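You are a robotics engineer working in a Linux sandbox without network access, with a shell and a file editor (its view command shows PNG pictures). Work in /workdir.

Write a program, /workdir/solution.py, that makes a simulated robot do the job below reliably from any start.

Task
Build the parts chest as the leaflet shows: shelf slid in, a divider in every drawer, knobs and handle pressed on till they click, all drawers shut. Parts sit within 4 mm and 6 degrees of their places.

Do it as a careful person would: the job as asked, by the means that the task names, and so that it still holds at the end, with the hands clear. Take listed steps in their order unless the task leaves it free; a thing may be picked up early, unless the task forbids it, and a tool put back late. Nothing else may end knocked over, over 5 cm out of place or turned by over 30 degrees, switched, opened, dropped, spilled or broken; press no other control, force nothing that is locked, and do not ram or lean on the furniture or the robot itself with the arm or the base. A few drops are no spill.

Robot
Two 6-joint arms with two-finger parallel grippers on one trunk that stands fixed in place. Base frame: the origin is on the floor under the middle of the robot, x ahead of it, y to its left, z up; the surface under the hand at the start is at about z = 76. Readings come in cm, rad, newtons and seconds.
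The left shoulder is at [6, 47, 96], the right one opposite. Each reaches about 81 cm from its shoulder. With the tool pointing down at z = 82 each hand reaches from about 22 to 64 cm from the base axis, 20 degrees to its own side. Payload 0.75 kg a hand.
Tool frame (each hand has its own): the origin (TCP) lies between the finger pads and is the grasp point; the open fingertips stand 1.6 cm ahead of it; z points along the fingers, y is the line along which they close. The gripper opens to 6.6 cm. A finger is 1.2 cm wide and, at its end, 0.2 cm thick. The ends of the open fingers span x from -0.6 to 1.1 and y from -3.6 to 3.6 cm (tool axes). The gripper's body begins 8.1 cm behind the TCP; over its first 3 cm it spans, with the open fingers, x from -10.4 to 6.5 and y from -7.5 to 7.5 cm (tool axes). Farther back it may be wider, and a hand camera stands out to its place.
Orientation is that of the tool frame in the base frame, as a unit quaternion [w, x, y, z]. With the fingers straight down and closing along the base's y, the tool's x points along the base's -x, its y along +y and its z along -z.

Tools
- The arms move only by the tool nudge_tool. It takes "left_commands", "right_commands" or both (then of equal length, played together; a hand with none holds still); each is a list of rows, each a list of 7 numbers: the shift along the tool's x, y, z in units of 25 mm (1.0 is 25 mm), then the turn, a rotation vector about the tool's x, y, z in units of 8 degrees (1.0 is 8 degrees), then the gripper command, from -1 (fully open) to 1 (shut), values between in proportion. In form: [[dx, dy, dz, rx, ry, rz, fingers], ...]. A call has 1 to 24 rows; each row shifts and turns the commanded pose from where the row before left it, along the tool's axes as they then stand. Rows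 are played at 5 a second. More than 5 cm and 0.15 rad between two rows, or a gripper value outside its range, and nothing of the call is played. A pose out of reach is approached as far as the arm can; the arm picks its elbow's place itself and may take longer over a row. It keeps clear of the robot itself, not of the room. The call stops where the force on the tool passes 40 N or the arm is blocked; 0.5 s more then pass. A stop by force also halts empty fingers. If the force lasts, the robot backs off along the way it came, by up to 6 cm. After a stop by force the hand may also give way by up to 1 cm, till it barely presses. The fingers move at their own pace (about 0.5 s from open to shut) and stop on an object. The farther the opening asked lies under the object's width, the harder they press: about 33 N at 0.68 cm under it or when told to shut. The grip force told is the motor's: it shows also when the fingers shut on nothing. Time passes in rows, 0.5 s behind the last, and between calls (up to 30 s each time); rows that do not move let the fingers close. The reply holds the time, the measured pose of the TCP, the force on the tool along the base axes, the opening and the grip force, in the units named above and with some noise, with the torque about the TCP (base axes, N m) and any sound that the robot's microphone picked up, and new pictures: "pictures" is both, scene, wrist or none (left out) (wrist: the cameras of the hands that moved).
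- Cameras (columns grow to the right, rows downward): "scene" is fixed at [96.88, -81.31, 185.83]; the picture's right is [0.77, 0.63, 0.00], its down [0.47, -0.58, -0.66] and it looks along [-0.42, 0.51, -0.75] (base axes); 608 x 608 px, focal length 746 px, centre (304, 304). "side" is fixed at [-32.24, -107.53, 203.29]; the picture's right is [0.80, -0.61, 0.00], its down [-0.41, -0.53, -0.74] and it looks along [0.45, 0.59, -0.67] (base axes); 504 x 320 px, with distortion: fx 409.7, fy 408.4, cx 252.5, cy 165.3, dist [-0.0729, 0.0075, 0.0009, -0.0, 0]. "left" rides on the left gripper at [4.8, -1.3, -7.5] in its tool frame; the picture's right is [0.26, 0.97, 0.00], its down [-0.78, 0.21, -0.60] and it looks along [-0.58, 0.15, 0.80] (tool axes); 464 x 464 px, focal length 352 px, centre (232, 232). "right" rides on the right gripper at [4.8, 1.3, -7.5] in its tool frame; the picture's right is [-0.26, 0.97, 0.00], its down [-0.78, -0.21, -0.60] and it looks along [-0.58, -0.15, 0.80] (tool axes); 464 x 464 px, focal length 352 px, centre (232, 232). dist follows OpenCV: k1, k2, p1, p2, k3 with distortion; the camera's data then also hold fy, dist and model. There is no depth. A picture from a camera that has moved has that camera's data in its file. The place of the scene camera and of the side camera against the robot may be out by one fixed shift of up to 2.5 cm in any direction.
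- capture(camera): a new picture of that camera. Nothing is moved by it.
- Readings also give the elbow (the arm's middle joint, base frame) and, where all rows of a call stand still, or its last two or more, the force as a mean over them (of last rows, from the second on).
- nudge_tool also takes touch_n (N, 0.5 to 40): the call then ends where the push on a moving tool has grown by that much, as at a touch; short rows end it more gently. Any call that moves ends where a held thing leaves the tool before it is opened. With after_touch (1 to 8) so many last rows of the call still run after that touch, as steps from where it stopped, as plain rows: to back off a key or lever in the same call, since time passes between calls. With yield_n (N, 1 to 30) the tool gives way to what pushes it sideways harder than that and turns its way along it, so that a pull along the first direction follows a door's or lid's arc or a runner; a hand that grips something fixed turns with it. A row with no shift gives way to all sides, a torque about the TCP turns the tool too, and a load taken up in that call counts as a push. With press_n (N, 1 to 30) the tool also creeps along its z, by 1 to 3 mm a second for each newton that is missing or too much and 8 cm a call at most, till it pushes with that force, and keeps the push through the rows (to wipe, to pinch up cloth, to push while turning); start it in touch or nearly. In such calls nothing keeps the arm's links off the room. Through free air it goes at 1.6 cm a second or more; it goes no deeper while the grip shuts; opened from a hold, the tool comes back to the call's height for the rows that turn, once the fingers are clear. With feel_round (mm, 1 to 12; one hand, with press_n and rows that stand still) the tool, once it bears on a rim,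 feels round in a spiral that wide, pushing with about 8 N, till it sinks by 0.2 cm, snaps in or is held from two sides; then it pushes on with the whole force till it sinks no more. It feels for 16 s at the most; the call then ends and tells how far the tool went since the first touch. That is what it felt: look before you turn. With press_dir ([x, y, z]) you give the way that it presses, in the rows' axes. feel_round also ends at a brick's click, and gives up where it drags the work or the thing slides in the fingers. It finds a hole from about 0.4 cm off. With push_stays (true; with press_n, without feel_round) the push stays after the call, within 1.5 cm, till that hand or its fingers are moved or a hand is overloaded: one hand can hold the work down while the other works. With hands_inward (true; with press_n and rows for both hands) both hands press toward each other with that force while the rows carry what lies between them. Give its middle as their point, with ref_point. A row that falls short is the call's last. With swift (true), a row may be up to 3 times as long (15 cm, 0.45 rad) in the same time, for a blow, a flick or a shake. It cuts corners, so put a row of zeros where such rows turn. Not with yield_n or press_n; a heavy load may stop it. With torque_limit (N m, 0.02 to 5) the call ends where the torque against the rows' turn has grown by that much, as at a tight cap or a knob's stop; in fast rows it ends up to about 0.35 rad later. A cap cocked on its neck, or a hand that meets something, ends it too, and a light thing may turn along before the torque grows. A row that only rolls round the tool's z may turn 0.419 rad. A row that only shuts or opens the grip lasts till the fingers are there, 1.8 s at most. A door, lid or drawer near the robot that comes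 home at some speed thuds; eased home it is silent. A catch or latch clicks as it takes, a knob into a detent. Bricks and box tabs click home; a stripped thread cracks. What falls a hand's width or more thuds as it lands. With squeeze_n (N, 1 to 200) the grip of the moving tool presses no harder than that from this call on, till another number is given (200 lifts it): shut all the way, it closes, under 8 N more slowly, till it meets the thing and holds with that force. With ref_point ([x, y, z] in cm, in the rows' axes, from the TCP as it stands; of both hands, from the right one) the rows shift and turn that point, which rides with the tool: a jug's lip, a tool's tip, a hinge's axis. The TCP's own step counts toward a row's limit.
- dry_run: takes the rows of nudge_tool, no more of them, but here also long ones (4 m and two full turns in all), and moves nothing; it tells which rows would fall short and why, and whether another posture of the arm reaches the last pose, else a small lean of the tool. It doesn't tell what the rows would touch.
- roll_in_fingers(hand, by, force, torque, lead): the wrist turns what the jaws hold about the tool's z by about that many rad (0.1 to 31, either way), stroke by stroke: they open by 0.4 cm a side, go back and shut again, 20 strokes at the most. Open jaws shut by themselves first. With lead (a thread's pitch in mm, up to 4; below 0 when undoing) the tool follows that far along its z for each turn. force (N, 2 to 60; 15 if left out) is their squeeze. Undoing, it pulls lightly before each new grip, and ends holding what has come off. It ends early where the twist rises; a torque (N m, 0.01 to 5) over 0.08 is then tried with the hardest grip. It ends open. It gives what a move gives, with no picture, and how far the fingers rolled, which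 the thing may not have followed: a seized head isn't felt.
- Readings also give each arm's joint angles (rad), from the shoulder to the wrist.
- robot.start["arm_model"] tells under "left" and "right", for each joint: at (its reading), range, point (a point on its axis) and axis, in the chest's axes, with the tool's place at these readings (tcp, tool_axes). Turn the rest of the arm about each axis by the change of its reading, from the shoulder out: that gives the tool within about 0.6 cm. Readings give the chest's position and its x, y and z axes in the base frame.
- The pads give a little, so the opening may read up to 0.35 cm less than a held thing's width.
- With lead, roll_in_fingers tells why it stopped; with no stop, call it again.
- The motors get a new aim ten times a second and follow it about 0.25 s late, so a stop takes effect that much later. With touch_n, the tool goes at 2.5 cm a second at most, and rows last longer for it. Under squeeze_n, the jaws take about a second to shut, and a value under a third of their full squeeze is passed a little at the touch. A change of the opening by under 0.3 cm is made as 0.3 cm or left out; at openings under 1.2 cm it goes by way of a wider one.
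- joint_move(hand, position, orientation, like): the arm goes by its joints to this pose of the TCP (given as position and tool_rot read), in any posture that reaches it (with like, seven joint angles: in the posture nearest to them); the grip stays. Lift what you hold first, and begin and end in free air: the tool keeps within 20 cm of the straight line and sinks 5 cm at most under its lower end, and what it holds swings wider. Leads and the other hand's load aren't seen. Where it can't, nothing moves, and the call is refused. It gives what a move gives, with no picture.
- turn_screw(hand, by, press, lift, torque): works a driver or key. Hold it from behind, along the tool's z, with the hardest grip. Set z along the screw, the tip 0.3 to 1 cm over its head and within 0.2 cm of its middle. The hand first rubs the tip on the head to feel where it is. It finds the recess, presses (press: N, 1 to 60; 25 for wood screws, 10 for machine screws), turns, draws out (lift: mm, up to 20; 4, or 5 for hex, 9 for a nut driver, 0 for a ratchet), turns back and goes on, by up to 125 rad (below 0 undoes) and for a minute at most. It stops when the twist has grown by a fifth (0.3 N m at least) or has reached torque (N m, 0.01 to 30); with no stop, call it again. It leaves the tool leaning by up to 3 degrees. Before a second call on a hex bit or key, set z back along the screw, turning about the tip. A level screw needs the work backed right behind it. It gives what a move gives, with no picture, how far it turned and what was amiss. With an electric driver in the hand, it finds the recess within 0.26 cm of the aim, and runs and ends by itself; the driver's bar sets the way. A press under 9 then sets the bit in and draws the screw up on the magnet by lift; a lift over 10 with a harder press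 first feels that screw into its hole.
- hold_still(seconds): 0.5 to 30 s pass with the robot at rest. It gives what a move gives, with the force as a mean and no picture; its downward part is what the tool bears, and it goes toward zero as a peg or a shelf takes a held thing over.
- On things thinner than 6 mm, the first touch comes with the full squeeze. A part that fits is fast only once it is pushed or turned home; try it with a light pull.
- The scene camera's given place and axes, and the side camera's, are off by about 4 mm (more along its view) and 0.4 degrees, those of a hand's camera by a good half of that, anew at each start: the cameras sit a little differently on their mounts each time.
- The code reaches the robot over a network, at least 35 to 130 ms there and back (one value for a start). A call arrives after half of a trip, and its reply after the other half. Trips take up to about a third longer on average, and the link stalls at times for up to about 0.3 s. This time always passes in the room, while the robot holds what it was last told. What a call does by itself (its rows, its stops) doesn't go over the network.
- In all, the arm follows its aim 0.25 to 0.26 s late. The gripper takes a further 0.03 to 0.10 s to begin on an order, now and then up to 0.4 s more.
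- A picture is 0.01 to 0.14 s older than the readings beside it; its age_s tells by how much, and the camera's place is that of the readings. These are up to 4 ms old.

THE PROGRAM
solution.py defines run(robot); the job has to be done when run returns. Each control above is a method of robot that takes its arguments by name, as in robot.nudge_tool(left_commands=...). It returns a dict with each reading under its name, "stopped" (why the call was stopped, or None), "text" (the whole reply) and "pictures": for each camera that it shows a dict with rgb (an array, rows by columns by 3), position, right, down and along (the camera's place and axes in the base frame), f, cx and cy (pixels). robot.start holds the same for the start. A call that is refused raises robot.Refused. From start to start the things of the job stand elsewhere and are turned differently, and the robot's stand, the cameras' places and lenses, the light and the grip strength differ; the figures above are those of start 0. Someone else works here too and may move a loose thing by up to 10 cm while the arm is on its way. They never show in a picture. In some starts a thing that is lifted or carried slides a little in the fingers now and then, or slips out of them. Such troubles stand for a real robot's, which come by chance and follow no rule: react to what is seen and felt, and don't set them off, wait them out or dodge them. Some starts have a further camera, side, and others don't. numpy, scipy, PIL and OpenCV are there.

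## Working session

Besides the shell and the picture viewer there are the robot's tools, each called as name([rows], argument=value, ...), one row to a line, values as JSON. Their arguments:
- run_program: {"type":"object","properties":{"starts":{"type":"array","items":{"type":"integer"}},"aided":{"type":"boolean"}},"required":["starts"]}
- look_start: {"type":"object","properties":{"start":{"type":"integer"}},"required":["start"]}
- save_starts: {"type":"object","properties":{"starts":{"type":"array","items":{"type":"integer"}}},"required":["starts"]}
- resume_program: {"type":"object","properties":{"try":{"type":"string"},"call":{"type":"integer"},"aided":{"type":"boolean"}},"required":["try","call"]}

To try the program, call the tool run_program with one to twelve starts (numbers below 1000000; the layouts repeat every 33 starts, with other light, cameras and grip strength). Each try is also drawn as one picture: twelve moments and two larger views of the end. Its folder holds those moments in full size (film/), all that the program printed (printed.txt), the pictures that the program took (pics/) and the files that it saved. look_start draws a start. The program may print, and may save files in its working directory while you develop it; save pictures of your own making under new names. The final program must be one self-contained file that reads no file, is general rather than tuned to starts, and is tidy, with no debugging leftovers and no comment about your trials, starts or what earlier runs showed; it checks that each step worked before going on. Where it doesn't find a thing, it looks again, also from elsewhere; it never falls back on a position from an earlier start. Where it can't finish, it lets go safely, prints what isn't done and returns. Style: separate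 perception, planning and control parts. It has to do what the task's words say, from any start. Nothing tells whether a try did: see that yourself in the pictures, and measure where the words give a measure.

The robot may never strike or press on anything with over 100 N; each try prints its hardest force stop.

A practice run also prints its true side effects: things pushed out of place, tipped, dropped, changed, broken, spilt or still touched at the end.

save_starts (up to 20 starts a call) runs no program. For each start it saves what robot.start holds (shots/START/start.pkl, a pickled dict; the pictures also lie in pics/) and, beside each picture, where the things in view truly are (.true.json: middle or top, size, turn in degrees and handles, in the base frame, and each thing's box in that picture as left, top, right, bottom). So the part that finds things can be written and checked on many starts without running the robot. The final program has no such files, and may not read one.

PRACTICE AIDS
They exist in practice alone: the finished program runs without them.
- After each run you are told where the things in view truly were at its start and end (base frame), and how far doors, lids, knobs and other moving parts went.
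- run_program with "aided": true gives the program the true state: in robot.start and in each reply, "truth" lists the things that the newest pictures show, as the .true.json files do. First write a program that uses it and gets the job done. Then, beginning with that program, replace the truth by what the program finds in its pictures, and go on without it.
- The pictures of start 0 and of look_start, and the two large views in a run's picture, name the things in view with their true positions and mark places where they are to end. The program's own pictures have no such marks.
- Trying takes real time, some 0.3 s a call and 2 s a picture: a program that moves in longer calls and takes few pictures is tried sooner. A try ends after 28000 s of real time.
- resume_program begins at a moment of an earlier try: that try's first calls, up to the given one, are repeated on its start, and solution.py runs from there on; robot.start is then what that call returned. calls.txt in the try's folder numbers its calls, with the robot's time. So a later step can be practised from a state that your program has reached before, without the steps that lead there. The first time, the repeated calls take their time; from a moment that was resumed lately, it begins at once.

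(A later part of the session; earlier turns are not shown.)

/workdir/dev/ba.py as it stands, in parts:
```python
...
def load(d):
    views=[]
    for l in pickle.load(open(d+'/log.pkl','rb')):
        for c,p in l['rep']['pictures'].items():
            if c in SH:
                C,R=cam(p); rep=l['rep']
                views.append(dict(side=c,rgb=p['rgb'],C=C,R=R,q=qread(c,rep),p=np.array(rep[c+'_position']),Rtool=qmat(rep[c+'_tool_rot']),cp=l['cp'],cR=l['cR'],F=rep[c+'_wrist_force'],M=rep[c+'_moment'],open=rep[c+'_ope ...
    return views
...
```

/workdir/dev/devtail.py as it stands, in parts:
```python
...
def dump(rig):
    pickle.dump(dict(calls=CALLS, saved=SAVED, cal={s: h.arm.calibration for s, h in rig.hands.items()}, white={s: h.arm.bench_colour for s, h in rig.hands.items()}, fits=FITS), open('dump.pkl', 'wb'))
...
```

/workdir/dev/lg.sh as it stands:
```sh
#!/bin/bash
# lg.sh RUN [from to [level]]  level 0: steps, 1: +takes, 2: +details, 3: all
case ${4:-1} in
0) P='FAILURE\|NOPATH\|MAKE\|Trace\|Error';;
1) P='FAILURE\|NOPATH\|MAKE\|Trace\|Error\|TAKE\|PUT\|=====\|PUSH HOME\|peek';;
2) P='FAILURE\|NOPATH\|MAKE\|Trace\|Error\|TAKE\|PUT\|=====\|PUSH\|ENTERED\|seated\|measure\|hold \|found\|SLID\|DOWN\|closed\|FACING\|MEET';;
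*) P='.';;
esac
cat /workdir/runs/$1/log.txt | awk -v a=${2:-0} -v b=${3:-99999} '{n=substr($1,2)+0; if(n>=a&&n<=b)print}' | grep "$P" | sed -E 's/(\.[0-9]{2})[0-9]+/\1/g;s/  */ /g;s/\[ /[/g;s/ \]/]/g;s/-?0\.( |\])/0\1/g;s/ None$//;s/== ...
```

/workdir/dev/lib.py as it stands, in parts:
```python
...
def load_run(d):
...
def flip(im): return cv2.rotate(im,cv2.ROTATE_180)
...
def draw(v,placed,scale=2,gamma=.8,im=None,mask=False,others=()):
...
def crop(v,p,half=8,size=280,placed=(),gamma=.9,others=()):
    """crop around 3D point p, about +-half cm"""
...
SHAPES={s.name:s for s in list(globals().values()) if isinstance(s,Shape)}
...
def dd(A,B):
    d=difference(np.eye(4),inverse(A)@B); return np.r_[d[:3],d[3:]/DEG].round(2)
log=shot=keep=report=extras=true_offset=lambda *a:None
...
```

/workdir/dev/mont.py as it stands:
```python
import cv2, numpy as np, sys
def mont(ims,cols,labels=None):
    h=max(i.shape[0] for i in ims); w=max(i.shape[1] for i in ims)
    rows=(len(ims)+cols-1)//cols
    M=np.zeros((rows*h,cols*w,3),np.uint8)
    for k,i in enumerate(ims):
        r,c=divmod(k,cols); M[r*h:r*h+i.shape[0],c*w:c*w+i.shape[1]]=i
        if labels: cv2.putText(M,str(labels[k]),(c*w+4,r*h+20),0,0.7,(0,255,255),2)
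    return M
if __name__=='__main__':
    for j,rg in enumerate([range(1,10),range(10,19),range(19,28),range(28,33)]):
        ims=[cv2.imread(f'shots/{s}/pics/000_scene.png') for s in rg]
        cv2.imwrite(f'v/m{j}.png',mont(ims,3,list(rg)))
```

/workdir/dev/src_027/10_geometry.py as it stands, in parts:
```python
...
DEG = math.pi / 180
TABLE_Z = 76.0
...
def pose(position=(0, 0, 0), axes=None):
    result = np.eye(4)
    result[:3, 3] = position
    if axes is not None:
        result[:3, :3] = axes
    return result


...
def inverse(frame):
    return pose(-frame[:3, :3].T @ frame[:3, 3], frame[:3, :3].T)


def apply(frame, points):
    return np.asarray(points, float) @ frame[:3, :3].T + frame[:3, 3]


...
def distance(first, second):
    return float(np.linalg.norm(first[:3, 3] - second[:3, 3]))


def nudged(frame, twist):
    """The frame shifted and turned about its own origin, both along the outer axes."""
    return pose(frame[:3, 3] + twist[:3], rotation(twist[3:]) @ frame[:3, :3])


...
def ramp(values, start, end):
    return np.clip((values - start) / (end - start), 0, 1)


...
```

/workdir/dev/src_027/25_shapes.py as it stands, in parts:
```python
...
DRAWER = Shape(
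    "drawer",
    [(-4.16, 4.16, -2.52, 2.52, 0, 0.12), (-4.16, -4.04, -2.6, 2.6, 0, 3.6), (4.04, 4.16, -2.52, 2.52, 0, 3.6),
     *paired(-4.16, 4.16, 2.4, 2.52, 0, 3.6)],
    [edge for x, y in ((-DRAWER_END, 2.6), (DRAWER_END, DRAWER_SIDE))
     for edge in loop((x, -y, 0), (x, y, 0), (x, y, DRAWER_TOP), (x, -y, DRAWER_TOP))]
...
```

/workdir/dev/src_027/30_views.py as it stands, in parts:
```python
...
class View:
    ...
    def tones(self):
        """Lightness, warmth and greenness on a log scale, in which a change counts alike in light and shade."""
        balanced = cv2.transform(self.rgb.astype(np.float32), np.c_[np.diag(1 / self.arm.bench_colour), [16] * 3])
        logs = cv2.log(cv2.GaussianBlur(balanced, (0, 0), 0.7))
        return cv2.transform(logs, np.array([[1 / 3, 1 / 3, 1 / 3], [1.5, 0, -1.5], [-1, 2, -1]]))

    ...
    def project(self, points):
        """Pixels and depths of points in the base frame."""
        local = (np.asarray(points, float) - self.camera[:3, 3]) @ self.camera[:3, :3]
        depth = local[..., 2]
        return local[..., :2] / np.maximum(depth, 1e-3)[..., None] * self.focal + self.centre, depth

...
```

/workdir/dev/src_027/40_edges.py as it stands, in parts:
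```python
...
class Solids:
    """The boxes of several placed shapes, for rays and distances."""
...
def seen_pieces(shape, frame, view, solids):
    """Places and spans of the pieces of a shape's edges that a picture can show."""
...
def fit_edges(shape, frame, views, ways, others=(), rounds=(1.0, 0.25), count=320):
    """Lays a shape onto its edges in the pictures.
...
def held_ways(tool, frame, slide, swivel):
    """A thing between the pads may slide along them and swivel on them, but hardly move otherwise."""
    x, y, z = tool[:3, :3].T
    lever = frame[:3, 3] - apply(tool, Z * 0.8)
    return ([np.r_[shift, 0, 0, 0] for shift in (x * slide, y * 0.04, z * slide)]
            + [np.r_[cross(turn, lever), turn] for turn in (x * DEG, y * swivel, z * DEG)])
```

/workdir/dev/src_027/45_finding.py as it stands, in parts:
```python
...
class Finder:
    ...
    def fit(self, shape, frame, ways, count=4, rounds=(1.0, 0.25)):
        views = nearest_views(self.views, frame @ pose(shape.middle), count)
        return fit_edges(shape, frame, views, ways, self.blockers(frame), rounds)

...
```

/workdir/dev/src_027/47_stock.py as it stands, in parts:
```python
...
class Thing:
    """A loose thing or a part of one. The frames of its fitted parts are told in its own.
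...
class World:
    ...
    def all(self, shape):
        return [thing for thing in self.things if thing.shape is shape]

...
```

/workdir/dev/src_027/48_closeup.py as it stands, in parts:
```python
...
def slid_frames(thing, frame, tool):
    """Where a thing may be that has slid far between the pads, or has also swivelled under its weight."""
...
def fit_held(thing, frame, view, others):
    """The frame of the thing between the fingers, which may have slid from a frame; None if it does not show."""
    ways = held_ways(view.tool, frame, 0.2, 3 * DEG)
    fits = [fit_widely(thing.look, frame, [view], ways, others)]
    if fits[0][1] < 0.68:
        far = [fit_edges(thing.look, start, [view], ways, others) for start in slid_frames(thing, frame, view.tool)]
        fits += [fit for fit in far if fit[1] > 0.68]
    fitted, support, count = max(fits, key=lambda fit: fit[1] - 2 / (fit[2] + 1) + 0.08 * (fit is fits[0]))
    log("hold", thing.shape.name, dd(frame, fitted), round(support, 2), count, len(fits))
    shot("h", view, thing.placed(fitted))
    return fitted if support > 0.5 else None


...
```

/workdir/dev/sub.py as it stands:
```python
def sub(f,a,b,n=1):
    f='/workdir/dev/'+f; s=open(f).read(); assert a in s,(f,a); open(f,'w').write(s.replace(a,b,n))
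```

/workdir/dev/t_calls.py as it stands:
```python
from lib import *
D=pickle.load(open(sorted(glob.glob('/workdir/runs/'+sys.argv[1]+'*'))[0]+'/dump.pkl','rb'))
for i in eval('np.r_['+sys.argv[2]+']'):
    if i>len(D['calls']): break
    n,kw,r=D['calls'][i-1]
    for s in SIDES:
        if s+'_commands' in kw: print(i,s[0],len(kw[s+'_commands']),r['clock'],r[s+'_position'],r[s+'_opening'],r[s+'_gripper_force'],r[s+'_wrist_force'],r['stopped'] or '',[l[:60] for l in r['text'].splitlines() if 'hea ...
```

View /workdir/v/a.png

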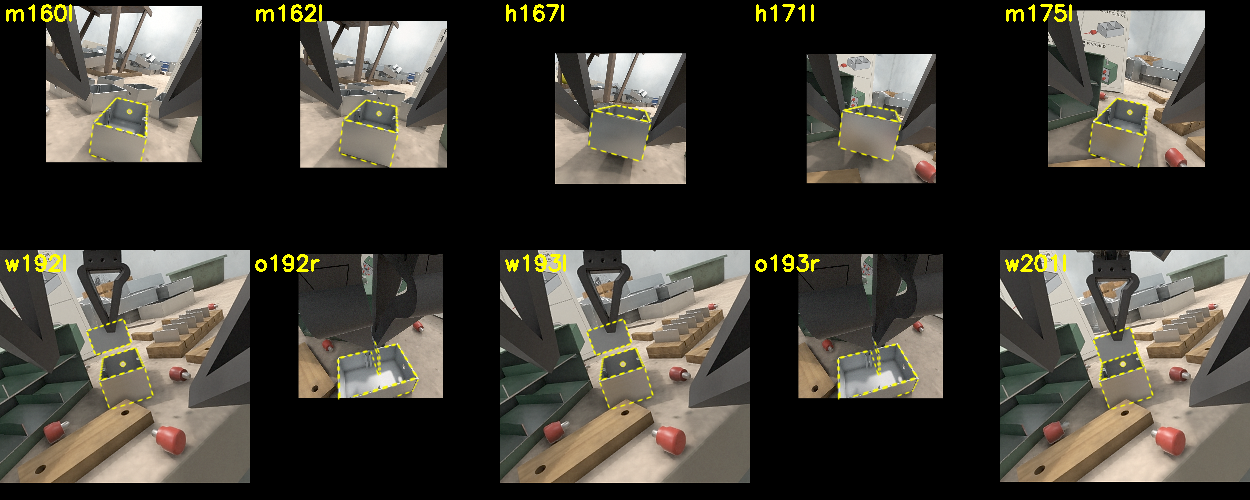

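```bash
cd /workdir/dev; W=170 ./lg.sh 027_start153 215 232 3 | head -24;  python3 t_calls.py 027_start153 216:232 | cut -c1-120; cat > fv2.py <<'E'
from lib import *
# fv2.py run cols size tag@calls ... : whole pictures
D,arms,V=load_run('/workdir/runs/'+sys.argv[1]); ims=[];lab=[];seen=set()
for a in sys.argv[4:]:
    t,c=a.split('@'); C=list(eval('np.r_['+c+']'))
    for tag,k,pl in D['fits']:
        v=V[tag][k]
        if tag in t.split(',') and v.call in C and v.at not in seen:
            seen.add(v.at); pl=[(SHAPES[n],f) for n,f in pl]
            ims.append(cv2.resize(flip(draw(v,pl,1,.7)),(int(sys.argv[3]),)*2,interpolation=cv2.INTER_AREA)); lab.append(f'{tag}{v.call}{v.arm.side[0]}')
cv2.imwrite('/workdir/v/a.png',mont(ims,int(sys.argv[2]),lab))
E
python3 fv2.py 027_start153 4 320 m,h@216:232
```

```text
215 measure drawer [52.14 -7.88 76.14 150.51 0.14] [0.01 0.02 0.14 0 -0.02 0.19] 1.0 39
215 seated divider [-0.19 -0.08 -0.16 0 0 0.1] 0.91 24 [-0.13 0.1 0.08]
215 = fitting a divider cpu28 w296
215 plan drawer 19.1 14.3 14.4 True 134
215 sag [-3 -7 5 5 7 -1] [0 11 -8 4 11 -7]
215 TAKE drawer left [2.6 0 1.4] 180 42 0.0 [52.14 -7.88 76. 150.51 0.12]
217 measure drawer [52.17 -7.96 76.06 150.3 0.22] [-0.06 0.05 0.05 0.08 -0.15 -0.21] 0.89 92
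221 measure drawer [52.21 -7.95 76.06 150.28 0.21] [-0.03 -0.03 0.05 0.05 -0.13 -0.02] 0.87 92
223 at grip [-0.04 0.01 -0.08 0.06 -0.11 -0.06]
224 closed 5.08
226 hold drawer [0.06 -0.28 0.39 1.23 -5.75 2.92] 0.73 65 1
226 PUT drawer [48.1 18. 76. -150 0]
231 hold drawer [0 0.04 0.37 0.26 1.91 0.01] 0.69 65 1
216 r 13 430.7 [30.16, -37.76, 104.03] 6.58 0.1 [2.9, 1.4, 0.6]  
217 l 17 434.8 [47.74, -6.23, 83.18] 6.19 0.1 [-4.6, 10.5, 2.6]  
218 l 2 435.8 [47.8, -6.89, 82.32] 6.19 0.0 [-5.8, 9.2, 2.8]  
219 l 1 436.7 [48.0, -6.91, 82.52] 6.19 0.0 [4.6, -8.1, -3.4]  
220 l 1 437.6 [47.94, -6.9, 82.69] 6.19 0.1 [5.2, -8.1, -4.2]  
221 l 1 438.4 [47.88, -6.93, 82.66] 6.19 0.1 [4.2, -7.6, -4.8]  
222 l 5 440.0 [48.79, -7.39, 79.39] 6.19 0.2 [-6.8, 10.0, 2.1]  
223 l 1 440.8 [48.99, -7.55, 79.53] 6.19 0.1 [-6.0, 7.5, 2.3]  
224 l 1 442.3 [49.12, -7.65, 79.61] 5.08 33.2 [-1.2, 2.5, 2.5]  
225 l 3 444.0 [49.13, -7.63, 81.3] 5.08 32.9 [6.9, -10.5, -4.9]  
226 l 1 444.8 [49.1, -7.6, 81.26] 5.08 33.1 [3.0, -3.8, -3.6]  
227 l 2 446.5 [48.96, -7.51, 81.31] 5.08 33.5 [6.2, -8.6, -3.4]  
228 l 18 450.7 [45.13, 14.38, 80.52] 5.08 32.9 [-4.4, 4.5, 5.7]  ['heard: thud, thud, thud']
229 l 2 451.7 [45.25, 14.4, 80.51] 5.08 32.8 [-5.1, 4.1, 7.9]  
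230 l 1 452.7 [45.29, 14.41, 80.48] 5.08 33.1 [-2.5, 0.9, 11.5]  
231 l 3 453.9 [45.54, 14.6, 80.31] 5.08 32.6 [-2.9, 1.3, 14.2]  
```

View /workdir/v/a.png

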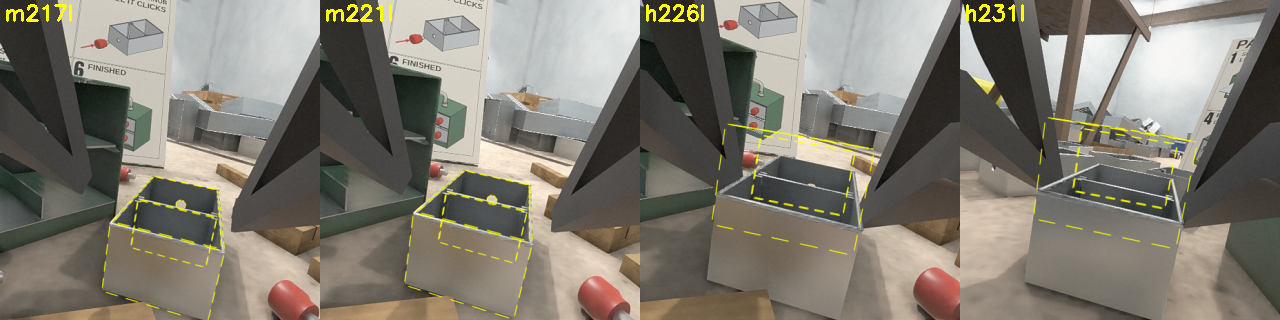

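```bash
cd /workdir/dev; cat > t_hold.py <<'E'
from lib import *
import re
# statistics of hold fits
rows=[]
for d in sorted(glob.glob('/workdir/runs/02[457]_start*')):
    prev=''
    for l in open(d+'/log.txt'):
        w=l.split()
        if len(w)>1 and w[1] in('TAKE','PUT','MEET'): prev=w[1]; first=w[1]=='TAKE'
        m=re.match(r'\[(\d+)\] hold (\w+) \[(.*)\] (\S+) (\d+) (\d+)',l)
        if m:
            rows.append((d[14:],int(m[1]),m[2],np.array(m[3].split(),float),float(m[4]),int(m[5]),int(m[6]),first)); first=False
pickle.dump(rows,open('holds.pkl','wb'))
for s in ('drawer','shelf','knob','divider','handle'):
  for f in (True,False):
    R=[r for r in rows if r[2]==s and r[7]==f]
    if R: print(s,'first' if f else 'later',len(R),'sup',np.percentile([r[4] for r in R],[0,2,5,10,25,50]).round(2),'move',np.histogram([np.linalg.norm(r[3][:3]) for r in R],[0,.35,.7,1.2,2,9])[0])
print([(r[0][1:3]+r[0][9:],r[1],r[4]) for r in rows if r[2]=='drawer' and r[4]<.78])
E
python3 t_hold.py; for d in ../runs/027_start*; do python3 - $d <<'E'
import pickle,sys
D=pickle.load(open(sys.argv[1]+'/dump.pkl','rb'))
print(sys.argv[1][-3:],[(i+1,l[7:]) for i,(n,k,r) in enumerate(D['calls']) for l in r['text'].splitlines() if 'heard' in l and 'snap' not in l])
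E
done
```

```text
drawer first 646 sup [0.43 0.72 0.74 0.77 0.82 0.86] move [630   5   3   7   1]
drawer later 678 sup [0.41 0.7  0.73 0.77 0.83 0.87] move [634  33   3   6   2]
shelf first 29 sup [0.73 0.75 0.77 0.8  0.84 0.88] move [24  5  0  0  0]
shelf later 2 sup [0.79 0.79 0.8  0.81 0.84 0.89] move [2 0 0 0 0]
knob first 242 sup [0.85 0.88 0.9  0.92 0.95 0.97] move [239   2   1   0   0]
knob later 102 sup [0.84 0.87 0.88 0.9  0.92 0.95] move [101   1   0   0   0]
divider first 151 sup [0.81 0.86 0.87 0.88 0.91 0.95] move [136  15   0   0   0]
handle first 35 sup [0.   0.   0.   0.   0.5  0.78] move [31  3  1  0  0]
handle later 16 sup [0.35 0.38 0.42 0.49 0.67 0.78] move [14  2  0  0  0]
[('2433', 220, 0.76), ('2433', 450, 0.77), ('2433', 1129, 0.71), ('2433', 1132, 0.75), ('2433', 1222, 0.72), ('2433', 1226, 0.76), ('2435', 244, 0.46), ('2435', 248, 0.57), ('2435', 366, 0.44), ('2435', 371, 0.41), ('2435', 466, 0.77), ('2435', 470, 0.68), ('2435', 1367, 0.76), ('2435', 1371, 0.69), ('2442', 295, 0.72), ('2442', 1284, 0.74), ('2444', 298, 0.75), ('2444', 303, 0.72), ('2444', 377, 0.75), ('2444', 460, 0.75), ('2444', 1027, 0.69), ('2444', 1028, 0.75), ('2447', 726, 0.76), ('2447', 886, 0.75), ('2448', 166, 0.68), ('2448', 240, 0.72), ('2448', 309, 0.75), ('2448', 313, 0.72), ('2448', 383, 0.74), ('2448', 452, 0.75), ('2448', 455, 0.69), ('2448', 933, 0.77), ('2448', 938, 0.77), ('2450', 371, 0.77), ('2450', 374, 0.76), ('2450', 533, 0.76), ('2450', 537, 0.71), ('2463', 185, 0.74), ('2463', 977, 0.73), ('25102', 395, 0.71), ('25102', 399, 0.73), ('25102', 1451, 0.77), ('25102', 1699, 0.75), ('25105', 750, 0.75), ('25105', 840, 0.75), ('25105', 913, 0.74), ('25105', 1011, 0.74), ('25105', 1052, 0.73), ('25105', 1056, 0.72), ('25107', 909, 0.43), ('25107', 915, 0.42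), ('25107', 1401, 0.65), ('25107', 1405, 0.68), ('25107', 1459, 0.73), ('25107', 1546, 0.69), ('25107', 1618, 0.74), ('25107', 1894, 0.72), ('25107', 1899, 0.73), ('25107', 2017, 0.73), ('25107', 2068, 0.74), ('25107', 2073, 0.72), ('25107', 2187, 0.74), ('25107', 2241, 0.72), ('25107', 2246, 0.71), ('25107', 2354, 0.75), ('25107', 2396, 0.65), ('25107', 2400, 0.7), ('25107', 2451, 0.74), ('25107', 2567, 0.77), ('25107', 2622, 0.73), ('25107', 2627, 0.7), ('25107', 2753, 0.73), ('25107', 2805, 0.72), ('25107', 2810, 0.75), ('25107', 2974, 0.77), ('25107', 2978, 0.77), ('25107', 3024, 0.74), ('25107', 3028, 0.69), ('25107', 3042, 0.71), ('25109', 350, 0.75), ('25109', 354, 0.76), ('25109', 1031, 0.7), ('25109', 1034, 0.73), ('25112', 587, 0.77), ('25117', 481, 0.47), ('25119', 174, 0.72), ('25119', 312, 0.76), ('25119', 456, 0.74), ('25119', 459, 0.75), ('25119', 981, 0.76), ('25122', 215, 0.75), ('25122', 219, 0.7), ('25122', 287, 0.73), ('25122', 360, 0.77), ('25122', 512, 0.7), ('25122', 930, 0.71), ('25122', 933, 0.72), ('27133', 183, 0.77), ('27133', 187, 0.72), ('27133', 276, 0.76), ('27133', 434, 0.77), ('27133', 501, 0.74), ('27133', 505, 0.7), ('27133', 1073, 0.73), ('27137', 256, 0.73), ('27137', 260, 0.77), ('27137', 441, 0.74), ('27137', 445, 0.66), ('27137', 517, 0.76), ('27137', 1028, 0.77), ('27139', 233, 0.77), ('27139', 309, 0.77), ('27139', 442, 0.73), ('27139', 1194, 0.77), ('27139', 1198, 0.76), ('27144', 170, 0.77), ('27144', 322, 0.77), ('27144', 326, 0.77), ('27144', 403, 0.77), ('27144', 475, 0.75), ('27144', 480, 0.77), ('27144', 933, 0.77), ('27144', 938, 0.75), ('27150', 456, 0.68), ('27150', 600, 0.74), ('27151', 482, 0.73), ('27151', 487, 0.73), ('27151', 551, 0.74), ('27151', 1083, 0.77), ('27151', 1087, 0.76), ('27153', 226, 0.73), ('27153',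 231, 0.69), ('27153', 832, 0.73), ('27153', 845, 0.77), ('27153', 978, 0.77), ('27153', 1212, 0.77), ('27154', 515, 0.75), ('27154', 520, 0.74), ('27154', 661, 0.75), ('27154', 665, 0.69), ('27154', 1110, 0.75), ('27154', 1113, 0.77), ('27156', 162, 0.75), ('27156', 309, 0.73), ('27156', 312, 0.77), ('27156', 383, 0.72), ('27156', 386, 0.75)]
133 []
137 []
139 []
144 []
148 []
150 []
151 []
153 [(228, 'thud, thud, thud')]
154 []
156 []
```

```bash
cd /workdir/dev; cat > t_hold2.py <<'E'
from lib import *
out=[]
def thing_of(pl):
    t=Thing(SHAPES[pl[0][0]]); t.frame=pl[0][1]
    for n,F in pl[1:]:
        p=Thing(SHAPES[n]); p.frame=inverse(t.frame)@F; p.home=True; t.fitted.append(p)
    return t
H={(r[0],r[1]):r for r in pickle.load(open('holds.pkl','rb'))}
if __name__=='__main__':
  for d in sys.argv[2:]:
    D,arms,V=load_run('/workdir/runs/'+d)
    for tag,k,pl in D['fits']:
        if tag!='h' or pl[0][0]!='drawer': continue
        v=V[tag][k]; r=H.get((d,v.call))
        if r is None or r[4]>=.8: continue
        t=thing_of(pl); f0=t.frame@inverse(nudged(np.eye(4),r[3]*(1,1,1,DEG,DEG,DEG))); ways=held_ways(v.tool,f0,.2,3*DEG); t0=time.time()
        far=[fit_edges(t.look,s,[v],ways) for s in slid_frames(t,f0,v.tool)]
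        far=[f for f in far if distance(f[0]@pose(DRAWER.middle),t.frame@pose(DRAWER.middle))>.7] or [(t.frame,0,0)]
        b=max(far,key=lambda f:f[1]); out.append((d,v.call,r[4],r[5],round(b[1],2),b[2],dd(f0,b[0]),time.time()-t0,b[0]))
        v.__dict__={k:x for k,x in v.__dict__.items() if not isinstance(x,np.ndarray) or x.size<100}
  pickle.dump(out,open(sys.argv[1],'wb'))
E
(python3 t_hold2.py /tmp/h0.pkl 027_start{133,137,139,144,148} 024_start35 &  python3 t_hold2.py /tmp/h1.pkl 027_start{150,151,153,154,156} 025_start122; wait); python3 - <<'E'
import pickle,numpy as np
np.set_printoptions(precision=1,suppress=True)
o=pickle.load(open('/tmp/h0.pkl','rb'))+pickle.load(open('/tmp/h1.pkl','rb'))
print(len(o),np.mean([x[7] for x in o]))
for x in sorted(o,key=lambda x:x[2]-x[4])[:24]: print(x[0][1:3],x[0][9:],*x[1:7])
E
```

```text
85 0.20293843044954188
27 150 456 0.68 61 0.87 85 [ 0.1  0.  -1.7 -0.1 -0.  -0. ]
27 153 231 0.69 65 0.84 79 [-0.1  0.1 -2.3 -0.8  1.3 -2.7]
27 153 832 0.73 64 0.88 85 [ 0.2  0.  -1.9  0.6  0.3 -0.5]
27 153 226 0.73 65 0.86 60 [  1.5  -0.   -3.2  -0.1 -23.6  -0.3]
27 150 600 0.74 34 0.84 27 [-0.5  0.9 -0.  -0.2 -0.4 11.8]
27 153 1261 0.79 81 0.86 76 [-0.4  0.2 -0.3  0.6 -8.4 -1. ]
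24 35 244 0.46 53 0.51 42 [-0.8 -0.1 -0.6 -0.5 -0.6 -1. ]
25 122 219 0.7 60 0.7 76 [  1.6  -0.   -1.5   1.  -18.5   0.5]
25 122 215 0.75 60 0.74 66 [  1.5  -0.   -1.4   1.2 -17.4   0.1]
27 153 845 0.77 63 0.74 81 [ 0.4 -0.1 -3.1 -0.7 -2.2  0.8]
27 153 978 0.77 63 0.74 81 [ 0.5 -0.3 -3.  -2.5 -1.7  0.5]
27 153 407 0.79 81 0.72 80 [ 0.8 -0.1  0.   0.2  1.   0.3]
24 35 248 0.57 41 0.46 50 [  0.7   0.   -0.2  -0.  -17.    0.2]
27 151 482 0.73 30 0.62 32 [ 0.4 -0.  -1.2  0.9 -0.7  0.6]
27 151 487 0.73 30 0.61 32 [ 0.4 -0.1 -0.8  1.  -1.6  1.2]
25 122 287 0.73 91 0.57 71 [-0.7  0.  -0.   0.4 -3.6  0.9]
27 139 1198 0.76 88 0.59 65 [ 1.4  0.  -0.3  0.1 -0.2  0.2]
27 144 933 0.77 91 0.59 74 [-0.6  0.  -0.1  1.  -2.5 -0.3]
27 154 665 0.69 85 0.5 74 [-0.8  0.  -0.8 -1.6 13.6  2.4]
27 137 445 0.66 84 0.47 86 [-0.8  0.  -0.9 -1.3  6.9  1.6]
27 133 505 0.7 83 0.5 71 [  0.8  -0.1  -1.    1.5 -15.7   2. ]
24 35 470 0.68 89 0.48 76 [  0.8  -0.   -0.9   1.3 -16.3   1.7]
27 133 276 0.76 91 0.55 70 [-1.2 -0.  -0.2  0.   1.2  0.2]
25 122 930 0.71 90 0.5 74 [  0.9  -0.1  -0.8   0.4 -13.7   1.9]
```

```bash
cd /workdir/dev; cat > t_hold3.py <<'E'
from t_hold2 import *
ims=[];lab=[]
for a in sys.argv[1:]:
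    d,c=a.split('@'); D,arms,V=load_run('/workdir/runs/'+d)
    for tag,k,pl in D['fits']:
        v=V[tag][k]
        if tag!='h' or v.call!=int(c): continue
        r=H[(d,v.call)]; t=thing_of(pl); f0=t.frame@inverse(nudged(np.eye(4),r[3]*(1,1,1,DEG,DEG,DEG))); ways=held_ways(v.tool,f0,.2,3*DEG)
        far=sorted([fit_edges(t.look,s,[v],ways) for s in slid_frames(t,f0,v.tool)],key=lambda f:-f[1])
        print(a,[(dd(f0,f[0])[[0,2,4]].round(1).tolist(),round(f[1],2),f[2],round(apply(f[0],t.underside)[:,2].min()-76,1)) for f in far[:3]])
        F=fit_held(t,f0,v,[]); print('  ->',F is not None and dd(f0,F))
        ims.append(crop(v,apply(F if F is not None else f0,DRAWER.middle),6,250,[(t.look,F if F is not None else f0)],.7)); lab.append(a[9:])
cv2.imwrite('../v/a.png',mont(ims,5,lab))
E
cat > /tmp/ed.py <<'E'
from sub import sub
f='src/48_closeup.py'
sub(f,'''    if fits[0][1] < 0.68:
        far = [fit_edges(thing.look, start, [view], ways, others) for start in slid_frames(thing, frame, view.tool)]
        fits += [fit for fit in far if fit[1] > 0.68]
    fitted, support, count = max(fits, key=lambda fit: fit[1] - 2 / (fit[2] + 1) + 0.08 * (fit is fits[0]))
''','''    if fits[0][1] < (0.88 if thing.shape is DRAWER else 0.68):
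        far = [fit_edges(thing.look, start, [view], ways, others) for start in slid_frames(thing, frame, view.tool)]
        fits += [fit for fit in far if fit[1] > 0.68 and apply(fit[0], thing.underside)[:, 2].min() > TABLE_Z - 0.6]
    fitted, support, count = max(fits, key=lambda fit: fit[1] - 4 / (fit[2] + 1) + 0.04 * (fit is fits[0]))
''')
E
PYTHONPATH=. python3 /tmp/ed.py; python3 t_hold3.py 027_start153@{226,231,1261,845,407} 027_start150@{456,600} 025_start122@{215,219} 027_start151@482
```

```text
027_start153@226 [([1.5, -3.2, -23.6], 0.85, 60, np.float64(-3.2)), ([0.1, -1.6, 0.2], 0.82, 84, np.float64(0.0)), ([0.1, -1.6, 0.2], 0.82, 84, np.float64(0.0))]
  -> [ 0.14 -0.02 -1.61  0.21  0.12 -0.03]
027_start153@231 [([-0.1, -2.3, 1.0], 0.83, 80, np.float64(-0.1)), ([-0.0, -2.3, 1.1], 0.83, 80, np.float64(-0.1)), ([1.5, -3.3, -16.6], 0.82, 59, np.float64(-2.2))]
  -> [-0.02  0.09 -2.25 -1.17  1.04 -1.55]
027_start153@1261 [([-0.1, -0.3, -8.4], 0.85, 76, np.float64(0.8)), ([-0.1, 0.0, 0.6], 0.84, 81, np.float64(1.7)), ([0.5, 0.0, 1.0], 0.75, 81, np.float64(1.6))]
  -> [ 0.43  0.17 -0.14  0.6  -7.81 -3.22]
027_start153@845 [([-0.5, 0.1, 1.0], 0.83, 57, np.float64(2.9)), ([0.2, -1.0, -4.7], 0.77, 50, np.float64(1.6)), ([0.6, -3.1, -2.2], 0.75, 80, np.float64(-0.2))]
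  -> [-0.45  0.13  0.15  1.58  1.04 -0.5 ]
027_start153@407 [([-0.7, -0.2, 0.6], 0.75, 81, np.float64(1.5)), ([0.4, 0.0, 0.5], 0.68, 81, np.float64(1.7)), ([-0.1, -0.1, 1.8], 0.66, 81, np.float64(1.5))]
  -> [-0.18 -0.06  0.06  0.36 -0.96 -0.34]
027_start150@456 [([0.1, -1.7, -0.0], 0.87, 85, np.float64(-0.1)), ([0.1, -1.7, 0.0], 0.87, 85, np.float64(-0.1)), ([0.1, -1.7, 0.0], 0.87, 85, np.float64(-0.1))]
  -> [ 0.1  -0.06 -1.73 -0.91  0.28  0.79]
027_start150@600 [([-0.5, -0.0, -0.4], 0.83, 27, np.float64(-0.3)), ([-0.6, 0.0, -0.5], 0.82, 27, np.float64(-0.5)), ([-0.4, 0.0, 0.2], 0.82, 47, np.float64(1.1))]
  -> [-0.41  0.36  0.02  1.3   0.24 -2.19]
025_start122@215 [([0.0, -0.1, -0.1], 0.75, 60, np.float64(1.6)), ([-0.2, 0.1, -0.7], 0.73, 58, np.float64(1.8)), ([1.5, -1.4, -17.2], 0.73, 66, np.float64(-1.0))]
  -> [ 0.01  0.06 -0.06 -0.21  0.13 -0.75]
025_start122@219 [([-0.2, 0.2, -0.6], 0.74, 58, np.float64(1.9)), ([1.6, -1.5, -18.5], 0.7, 76, np.float64(-1.0)), ([1.7, -1.6, -18.3], 0.65, 70, np.float64(-1.1))]
  -> [ 0.01 -0.02 -0.04  0.01 -0.11  0.  ]
027_start151@482 [([-0.1, -0.0, 1.3], 0.73, 30, np.float64(1.7)), ([0.8, -1.2, -8.7], 0.64, 32, np.float64(0.1)), ([1.1, -1.1, -15.8], 0.62, 32, np.float64(-0.4))]
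  -> [-0.06 -0.01 -0.    0.05 -0.11  0.01]
```

View /workdir/v/a.png

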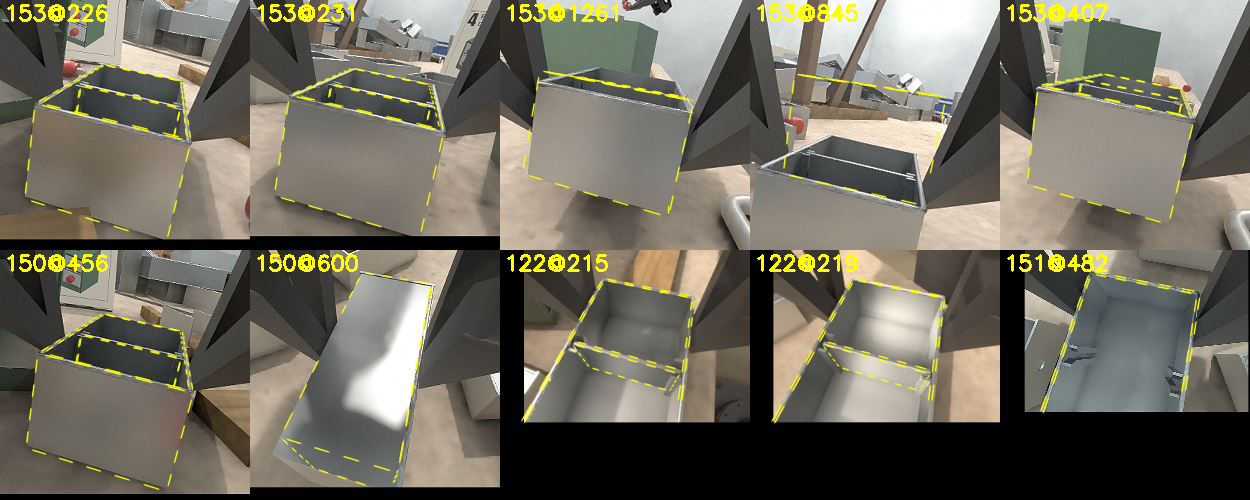

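```bash
cd /workdir/dev; sed -n 1,95p src/30_views.py
```

```text
# ---------------------------------------------------------------------------
# Perception: pictures and self-calibration
# ---------------------------------------------------------------------------


STUFFS = ("bench", "steel", "wood", "red", "green")


class View:
    """One picture of a hand's camera; its place and colours follow that arm's calibration."""

    def __init__(self, picture, arm, motors, opening):
        self.rgb = picture["rgb"]
        self.focal = picture["f"]
        self.centre = np.array([picture["cx"], picture["cy"]]) - 0.5
        self.arm, self.motors, self.opening = arm, motors, opening
        self.update()

    def update(self):
        self.tool = self.arm.forward(self.motors + self.arm.offsets)
        self.camera = self.tool @ self.arm.mount

    def tones(self):
        """Lightness, warmth and greenness on a log scale, in which a change counts alike in light and shade."""
        balanced = cv2.transform(self.rgb.astype(np.float32), np.c_[np.diag(1 / self.arm.bench_colour), [16] * 3])
        logs = cv2.log(cv2.GaussianBlur(balanced, (0, 0), 0.7))
        return cv2.transform(logs, np.array([[1 / 3, 1 / 3, 1 / 3], [1.5, 0, -1.5], [-1, 2, -1]]))

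    def stuffs(self):
        """For each stuff, how much each pixel looks like it, from 0 to 255."""
        light, warm, green = cv2.split(cv2.blur(self.tones, (3, 3)))
        leafy = ramp(green, 0.09, 0.17) * ramp(warm, 0.1, -0.05)
        layers = (ramp(np.abs(warm), 0.17, 0.1) * ramp(np.abs(green), 0.07, 0.04) * ramp(light, 3.7, 4.1),
                  ramp(warm, -0.1, -0.3) * (1 - leafy), ramp(warm, 0.2, 0.4) * ramp(green, -0.12, -0.02),
                  ramp(green, -0.15, -0.35), leafy)
        return {name: (255 * layer).astype(np.uint8) for name, layer in zip(STUFFS, layers)}

    def clear(self):
        """The pixels that the hand's own fingers leave free."""
        mask = np.ones(self.rgb.shape[:2], np.uint8)
        for side, index in itertools.product((1, -1), range(len(FINGER) - 1)):
            corners = np.vstack([finger_corners(FINGER[index + k], self.opening, side) for k in (0, 1)])
            pixels, depths = self.project(apply(self.tool, corners))
            hull = cv2.convexHull(np.clip(pixels[depths > 0.2], -9000, 9000).astype(np.int32))
            cv2.fillConvexPoly(mask, hull, 0)
        return cv2.erode(mask, np.ones((9, 9), np.uint8), borderValue=0)

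    def sample(self, image, points):
        cells = np.clip(self.project(points)[0] + 0.5, 0, np.array(image.shape[1::-1]) - 1).astype(int)
        return image[cells[..., 1], cells[..., 0]]

    def frames(self, points):
        pixels, depths = self.project(points)
        return (depths > 1) & np.all((pixels > 4) & (pixels < np.array(self.rgb.shape[1::-1]) - 5), axis=-1)

    def shows(self, points):
        return self.frames(points) & (self.sample(self.clear, points) > 0)

    def shows_in_hand(self, points):
        """Which points lie between the fingers with neither finger before them."""
        local, eye = apply(inverse(self.tool), points), self.arm.mount[:3, 3]
        x, y, z = (local + np.linspace(0.01, 0.6, 25)[:, None, None] * (eye - local)).T
        low, high, inner, _ = (np.interp(-z, -FINGER[:, 0], column) for column in FINGER.T[1:])
        blocked = (z < 1.7) & (x > low - 0.1) & (x < high + 0.1) & (np.abs(y) > self.opening / 2 + inner - 0.02)
        between = (np.abs(local[:, 1]) < self.opening / 2 + 0.3) & (np.abs(local[:, 2]) < 5)
        return self.frames(points) & between & ~blocked.any(1)

    def project(self, points):
        """Pixels and depths of points in the base frame."""
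        local = (np.asarray(points, float) - self.camera[:3, 3]) @ self.camera[:3, :3]
        depth = local[..., 2]
        return local[..., :2] / np.maximum(depth, 1e-3)[..., None] * self.focal + self.centre, depth

    def rays(self, pixels):
        flat = (np.asarray(pixels, float) - self.centre) / self.focal
        return flat @ self.camera[:3, :2].T + self.camera[:3, 2]

    def on_level(self, pixels, z):
        rays = self.rays(pixels)
        return self.camera[:3, 3] + rays * ((z - self.camera[2, 3]) / np.minimum(rays[..., 2:], -1e-3))

    def level_homography(self, corner, cell, z):
        """From the cells of a level grid (columns along x, rows along y) to pixels."""
        lens = np.array([[self.focal, 0, self.centre[0]], [0, self.focal, self.centre[1]], [0, 0, 1]])
        origin = np.array([corner[0], corner[1], z]) - self.camera[:3, 3]
        return lens @ self.camera[:3, :3].T @ np.c_[X * cell, Y * cell, origin]


def warp(image, homography, size):
    return cv2.warpPerspective(image, homography, size, flags=cv2.INTER_LINEAR | cv2.WARP_INVERSE_MAP)
```

```bash
cd /workdir/dev; cat > t_hold4.py <<'E'
from t_hold2 import *
def cues(t,F,v):
    px=v.project(apply(F,list(itertools.product(*zip(DRAWER.low,DRAWER.high)))))[0]
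    m=cv2.fillConvexPoly(np.zeros_like(v.clear),cv2.convexHull(np.clip(px,-2000,2000).astype(np.int32)),1)&v.clear
    warm=v.tones[...,1]; 
    P,S=seen_pieces(t.look,F,v,Solids([(t.look,F)])); m2=m.copy()
    for a,b in zip(v.project(P-S*.5)[0],v.project(P+S*.5)[0]): cv2.line(m2,tuple(map(int,a)),tuple(map(int,b)),0,9)
    g=np.hypot(cv2.Sobel(v.tones[...,0],-1,1,0),cv2.Sobel(v.tones[...,0],-1,0,1))/8
    return round(float(ramp(g,.02,.05)[m2>0].mean()),2), round(float((warm[m>0]>-.03).mean()),2)
for a in sys.argv[1:]:
    d,c=a.split('@'); D,arms,V=load_run('/workdir/runs/'+d)
    for tag,k,pl in D['fits']:
        v=V[tag][k]
        if tag!='h' or v.call!=int(c): continue
        r=H[(d,v.call)]; t=thing_of(pl); f0=t.frame@inverse(nudged(np.eye(4),r[3]*(1,1,1,DEG,DEG,DEG))); ways=held_ways(v.tool,f0,.2,3*DEG)
        far=sorted([fit_edges(t.look,s,[v],ways) for s in [f0]+slid_frames(t,f0,v.tool)],key=lambda f:-f[1]); U=[]
        for f in far:
            if all(distance(f[0],u[0])>.5 for u in U) and apply(f[0],t.underside)[:,2].min()>75.4: U.append(f)
        print(a[9:],*[(dd(f0,f[0])[[0,2,4]].round(1).tolist(),round(f[1],2),f[2],cues(t,f[0],v)) for f in U[:3]])
E
python3 t_hold4.py 027_start153@{226,231,1261,845,978,832,407} 027_start150@{456,600} 025_start122@{215,219} 027_start151@482 027_start137@445 027_start154@665 024_start35@{244,366}
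```

```text
153@226 ([0.1, -1.6, 0.2], 0.82, 84, (0.03, 0.49)) ([0.6, -0.9, -14.0], 0.64, 27, (0.17, 0.54)) ([0.1, 0.1, -0.1], 0.57, 81, (0.18, 0.49))
153@231 ([-0.1, -2.3, 1.1], 0.84, 80, (0.02, 0.01)) ([-1.0, 0.4, 1.7], 0.76, 65, (0.42, 0.08)) ([-0.0, 0.4, 1.8], 0.7, 65, (0.36, 0.07))
153@1261 ([-0.1, 0.0, 0.8], 0.81, 81, (0.03, 0.06)) ([0.6, 0.0, -0.7], 0.7, 81, (0.04, 0.16)) ([0.7, -0.8, -13.4], 0.59, 27, (0.04, 0.16))
153@845 ([-0.5, 0.1, 1.0], 0.82, 59, (0.33, 0.36)) ([0.6, -3.1, -2.2], 0.76, 80, (0.07, 0.02)) ([0.0, -1.0, -4.2], 0.73, 58, (0.28, 0.28))
153@978 ([-0.7, 0.2, 1.2], 0.77, 60, (0.33, 0.35)) ([-0.2, 0.2, 1.2], 0.77, 63, (0.34, 0.33)) ([0.5, -3.0, -1.9], 0.76, 81, (0.08, 0.01))
153@832 ([0.2, -1.8, 0.2], 0.89, 83, (0.03, 0.03)) ([-0.7, 0.0, -2.6], 0.53, 77, (0.23, 0.27)) ([0.6, -1.2, -15.4], 0.53, 27, (0.16, 0.06))
153@407 ([-0.1, -0.1, -0.3], 0.82, 80, (0.05, 0.08)) ([-0.7, -0.2, 0.6], 0.78, 81, (0.03, 0.01)) ([0.8, 0.0, 1.0], 0.72, 80, (0.08, 0.25))
150@456 ([0.1, -1.7, -0.0], 0.87, 85, (0.03, 0.14)) ([0.9, -1.5, -1.2], 0.72, 81, (0.08, 0.2)) ([-0.9, -0.7, 4.2], 0.7, 86, (0.14, 0.17))
150@600 ([-0.5, -0.0, -0.4], 0.83, 27, (0.11, 0.0)) ([-0.4, 0.0, 0.3], 0.82, 47, (0.11, 0.0)) ([0.1, 0.1, 0.6], 0.74, 34, (0.11, 0.02))
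122@215 ([0.0, -0.1, 0.1], 0.75, 60, (0.05, 0.0)) ([0.8, -1.0, -8.6], 0.57, 62, (0.06, 0.0)) ([0.2, -1.0, 1.6], 0.48, 62, (0.05, 0.0))
122@219 ([0.0, -0.0, -0.1], 0.72, 60, (0.07, 0.0)) ([0.7, -2.1, 1.1], 0.41, 65, (0.06, 0.0)) ([0.2, -1.0, 2.6], 0.41, 62, (0.07, 0.0))
151@482 ([-0.1, 0.0, -0.1], 0.73, 30, (0.05, 0.01)) ([1.1, -1.1, -16.2], 0.64, 32, (0.04, 0.0)) ([0.4, -1.2, -0.7], 0.62, 32, (0.04, 0.0))
137@445 ([-0.2, -0.5, 3.2], 0.66, 84, (0.06, 0.01)) ([0.4, -0.3, 4.7], 0.64, 76, (0.1, 0.03)) ([-0.6, -1.0, 15.8], 0.5, 71, (0.1, 0.0))
154@665 ([-0.1, -0.1, 1.8], 0.75, 85, (0.11, 0.0)) ([-0.5, -0.5, 7.5], 0.55, 75, (0.12, 0.0)) ([0.8, -0.7, -1.7], 0.33, 69, (0.16, 0.06))
35@244 ([-0.2, -0.0, -1.0], 0.52, 53, (0.11, 0.63)) ([-1.2, -0.2, 0.2], 0.45, 38, (0.09, 0.66)) ([0.5, -0.7, -15.4], 0.45, 46, (0.12, 0.57))
35@366 ([0.2, 0.2, 1.4], 0.24, 54, (0.03, 0.14)) ([-0.6, -0.9, 4.0], 0.23, 57, (0.03, 0.15)) ([-0.7, 0.1, 4.0], 0.23, 60, (0.03, 0.14))
```

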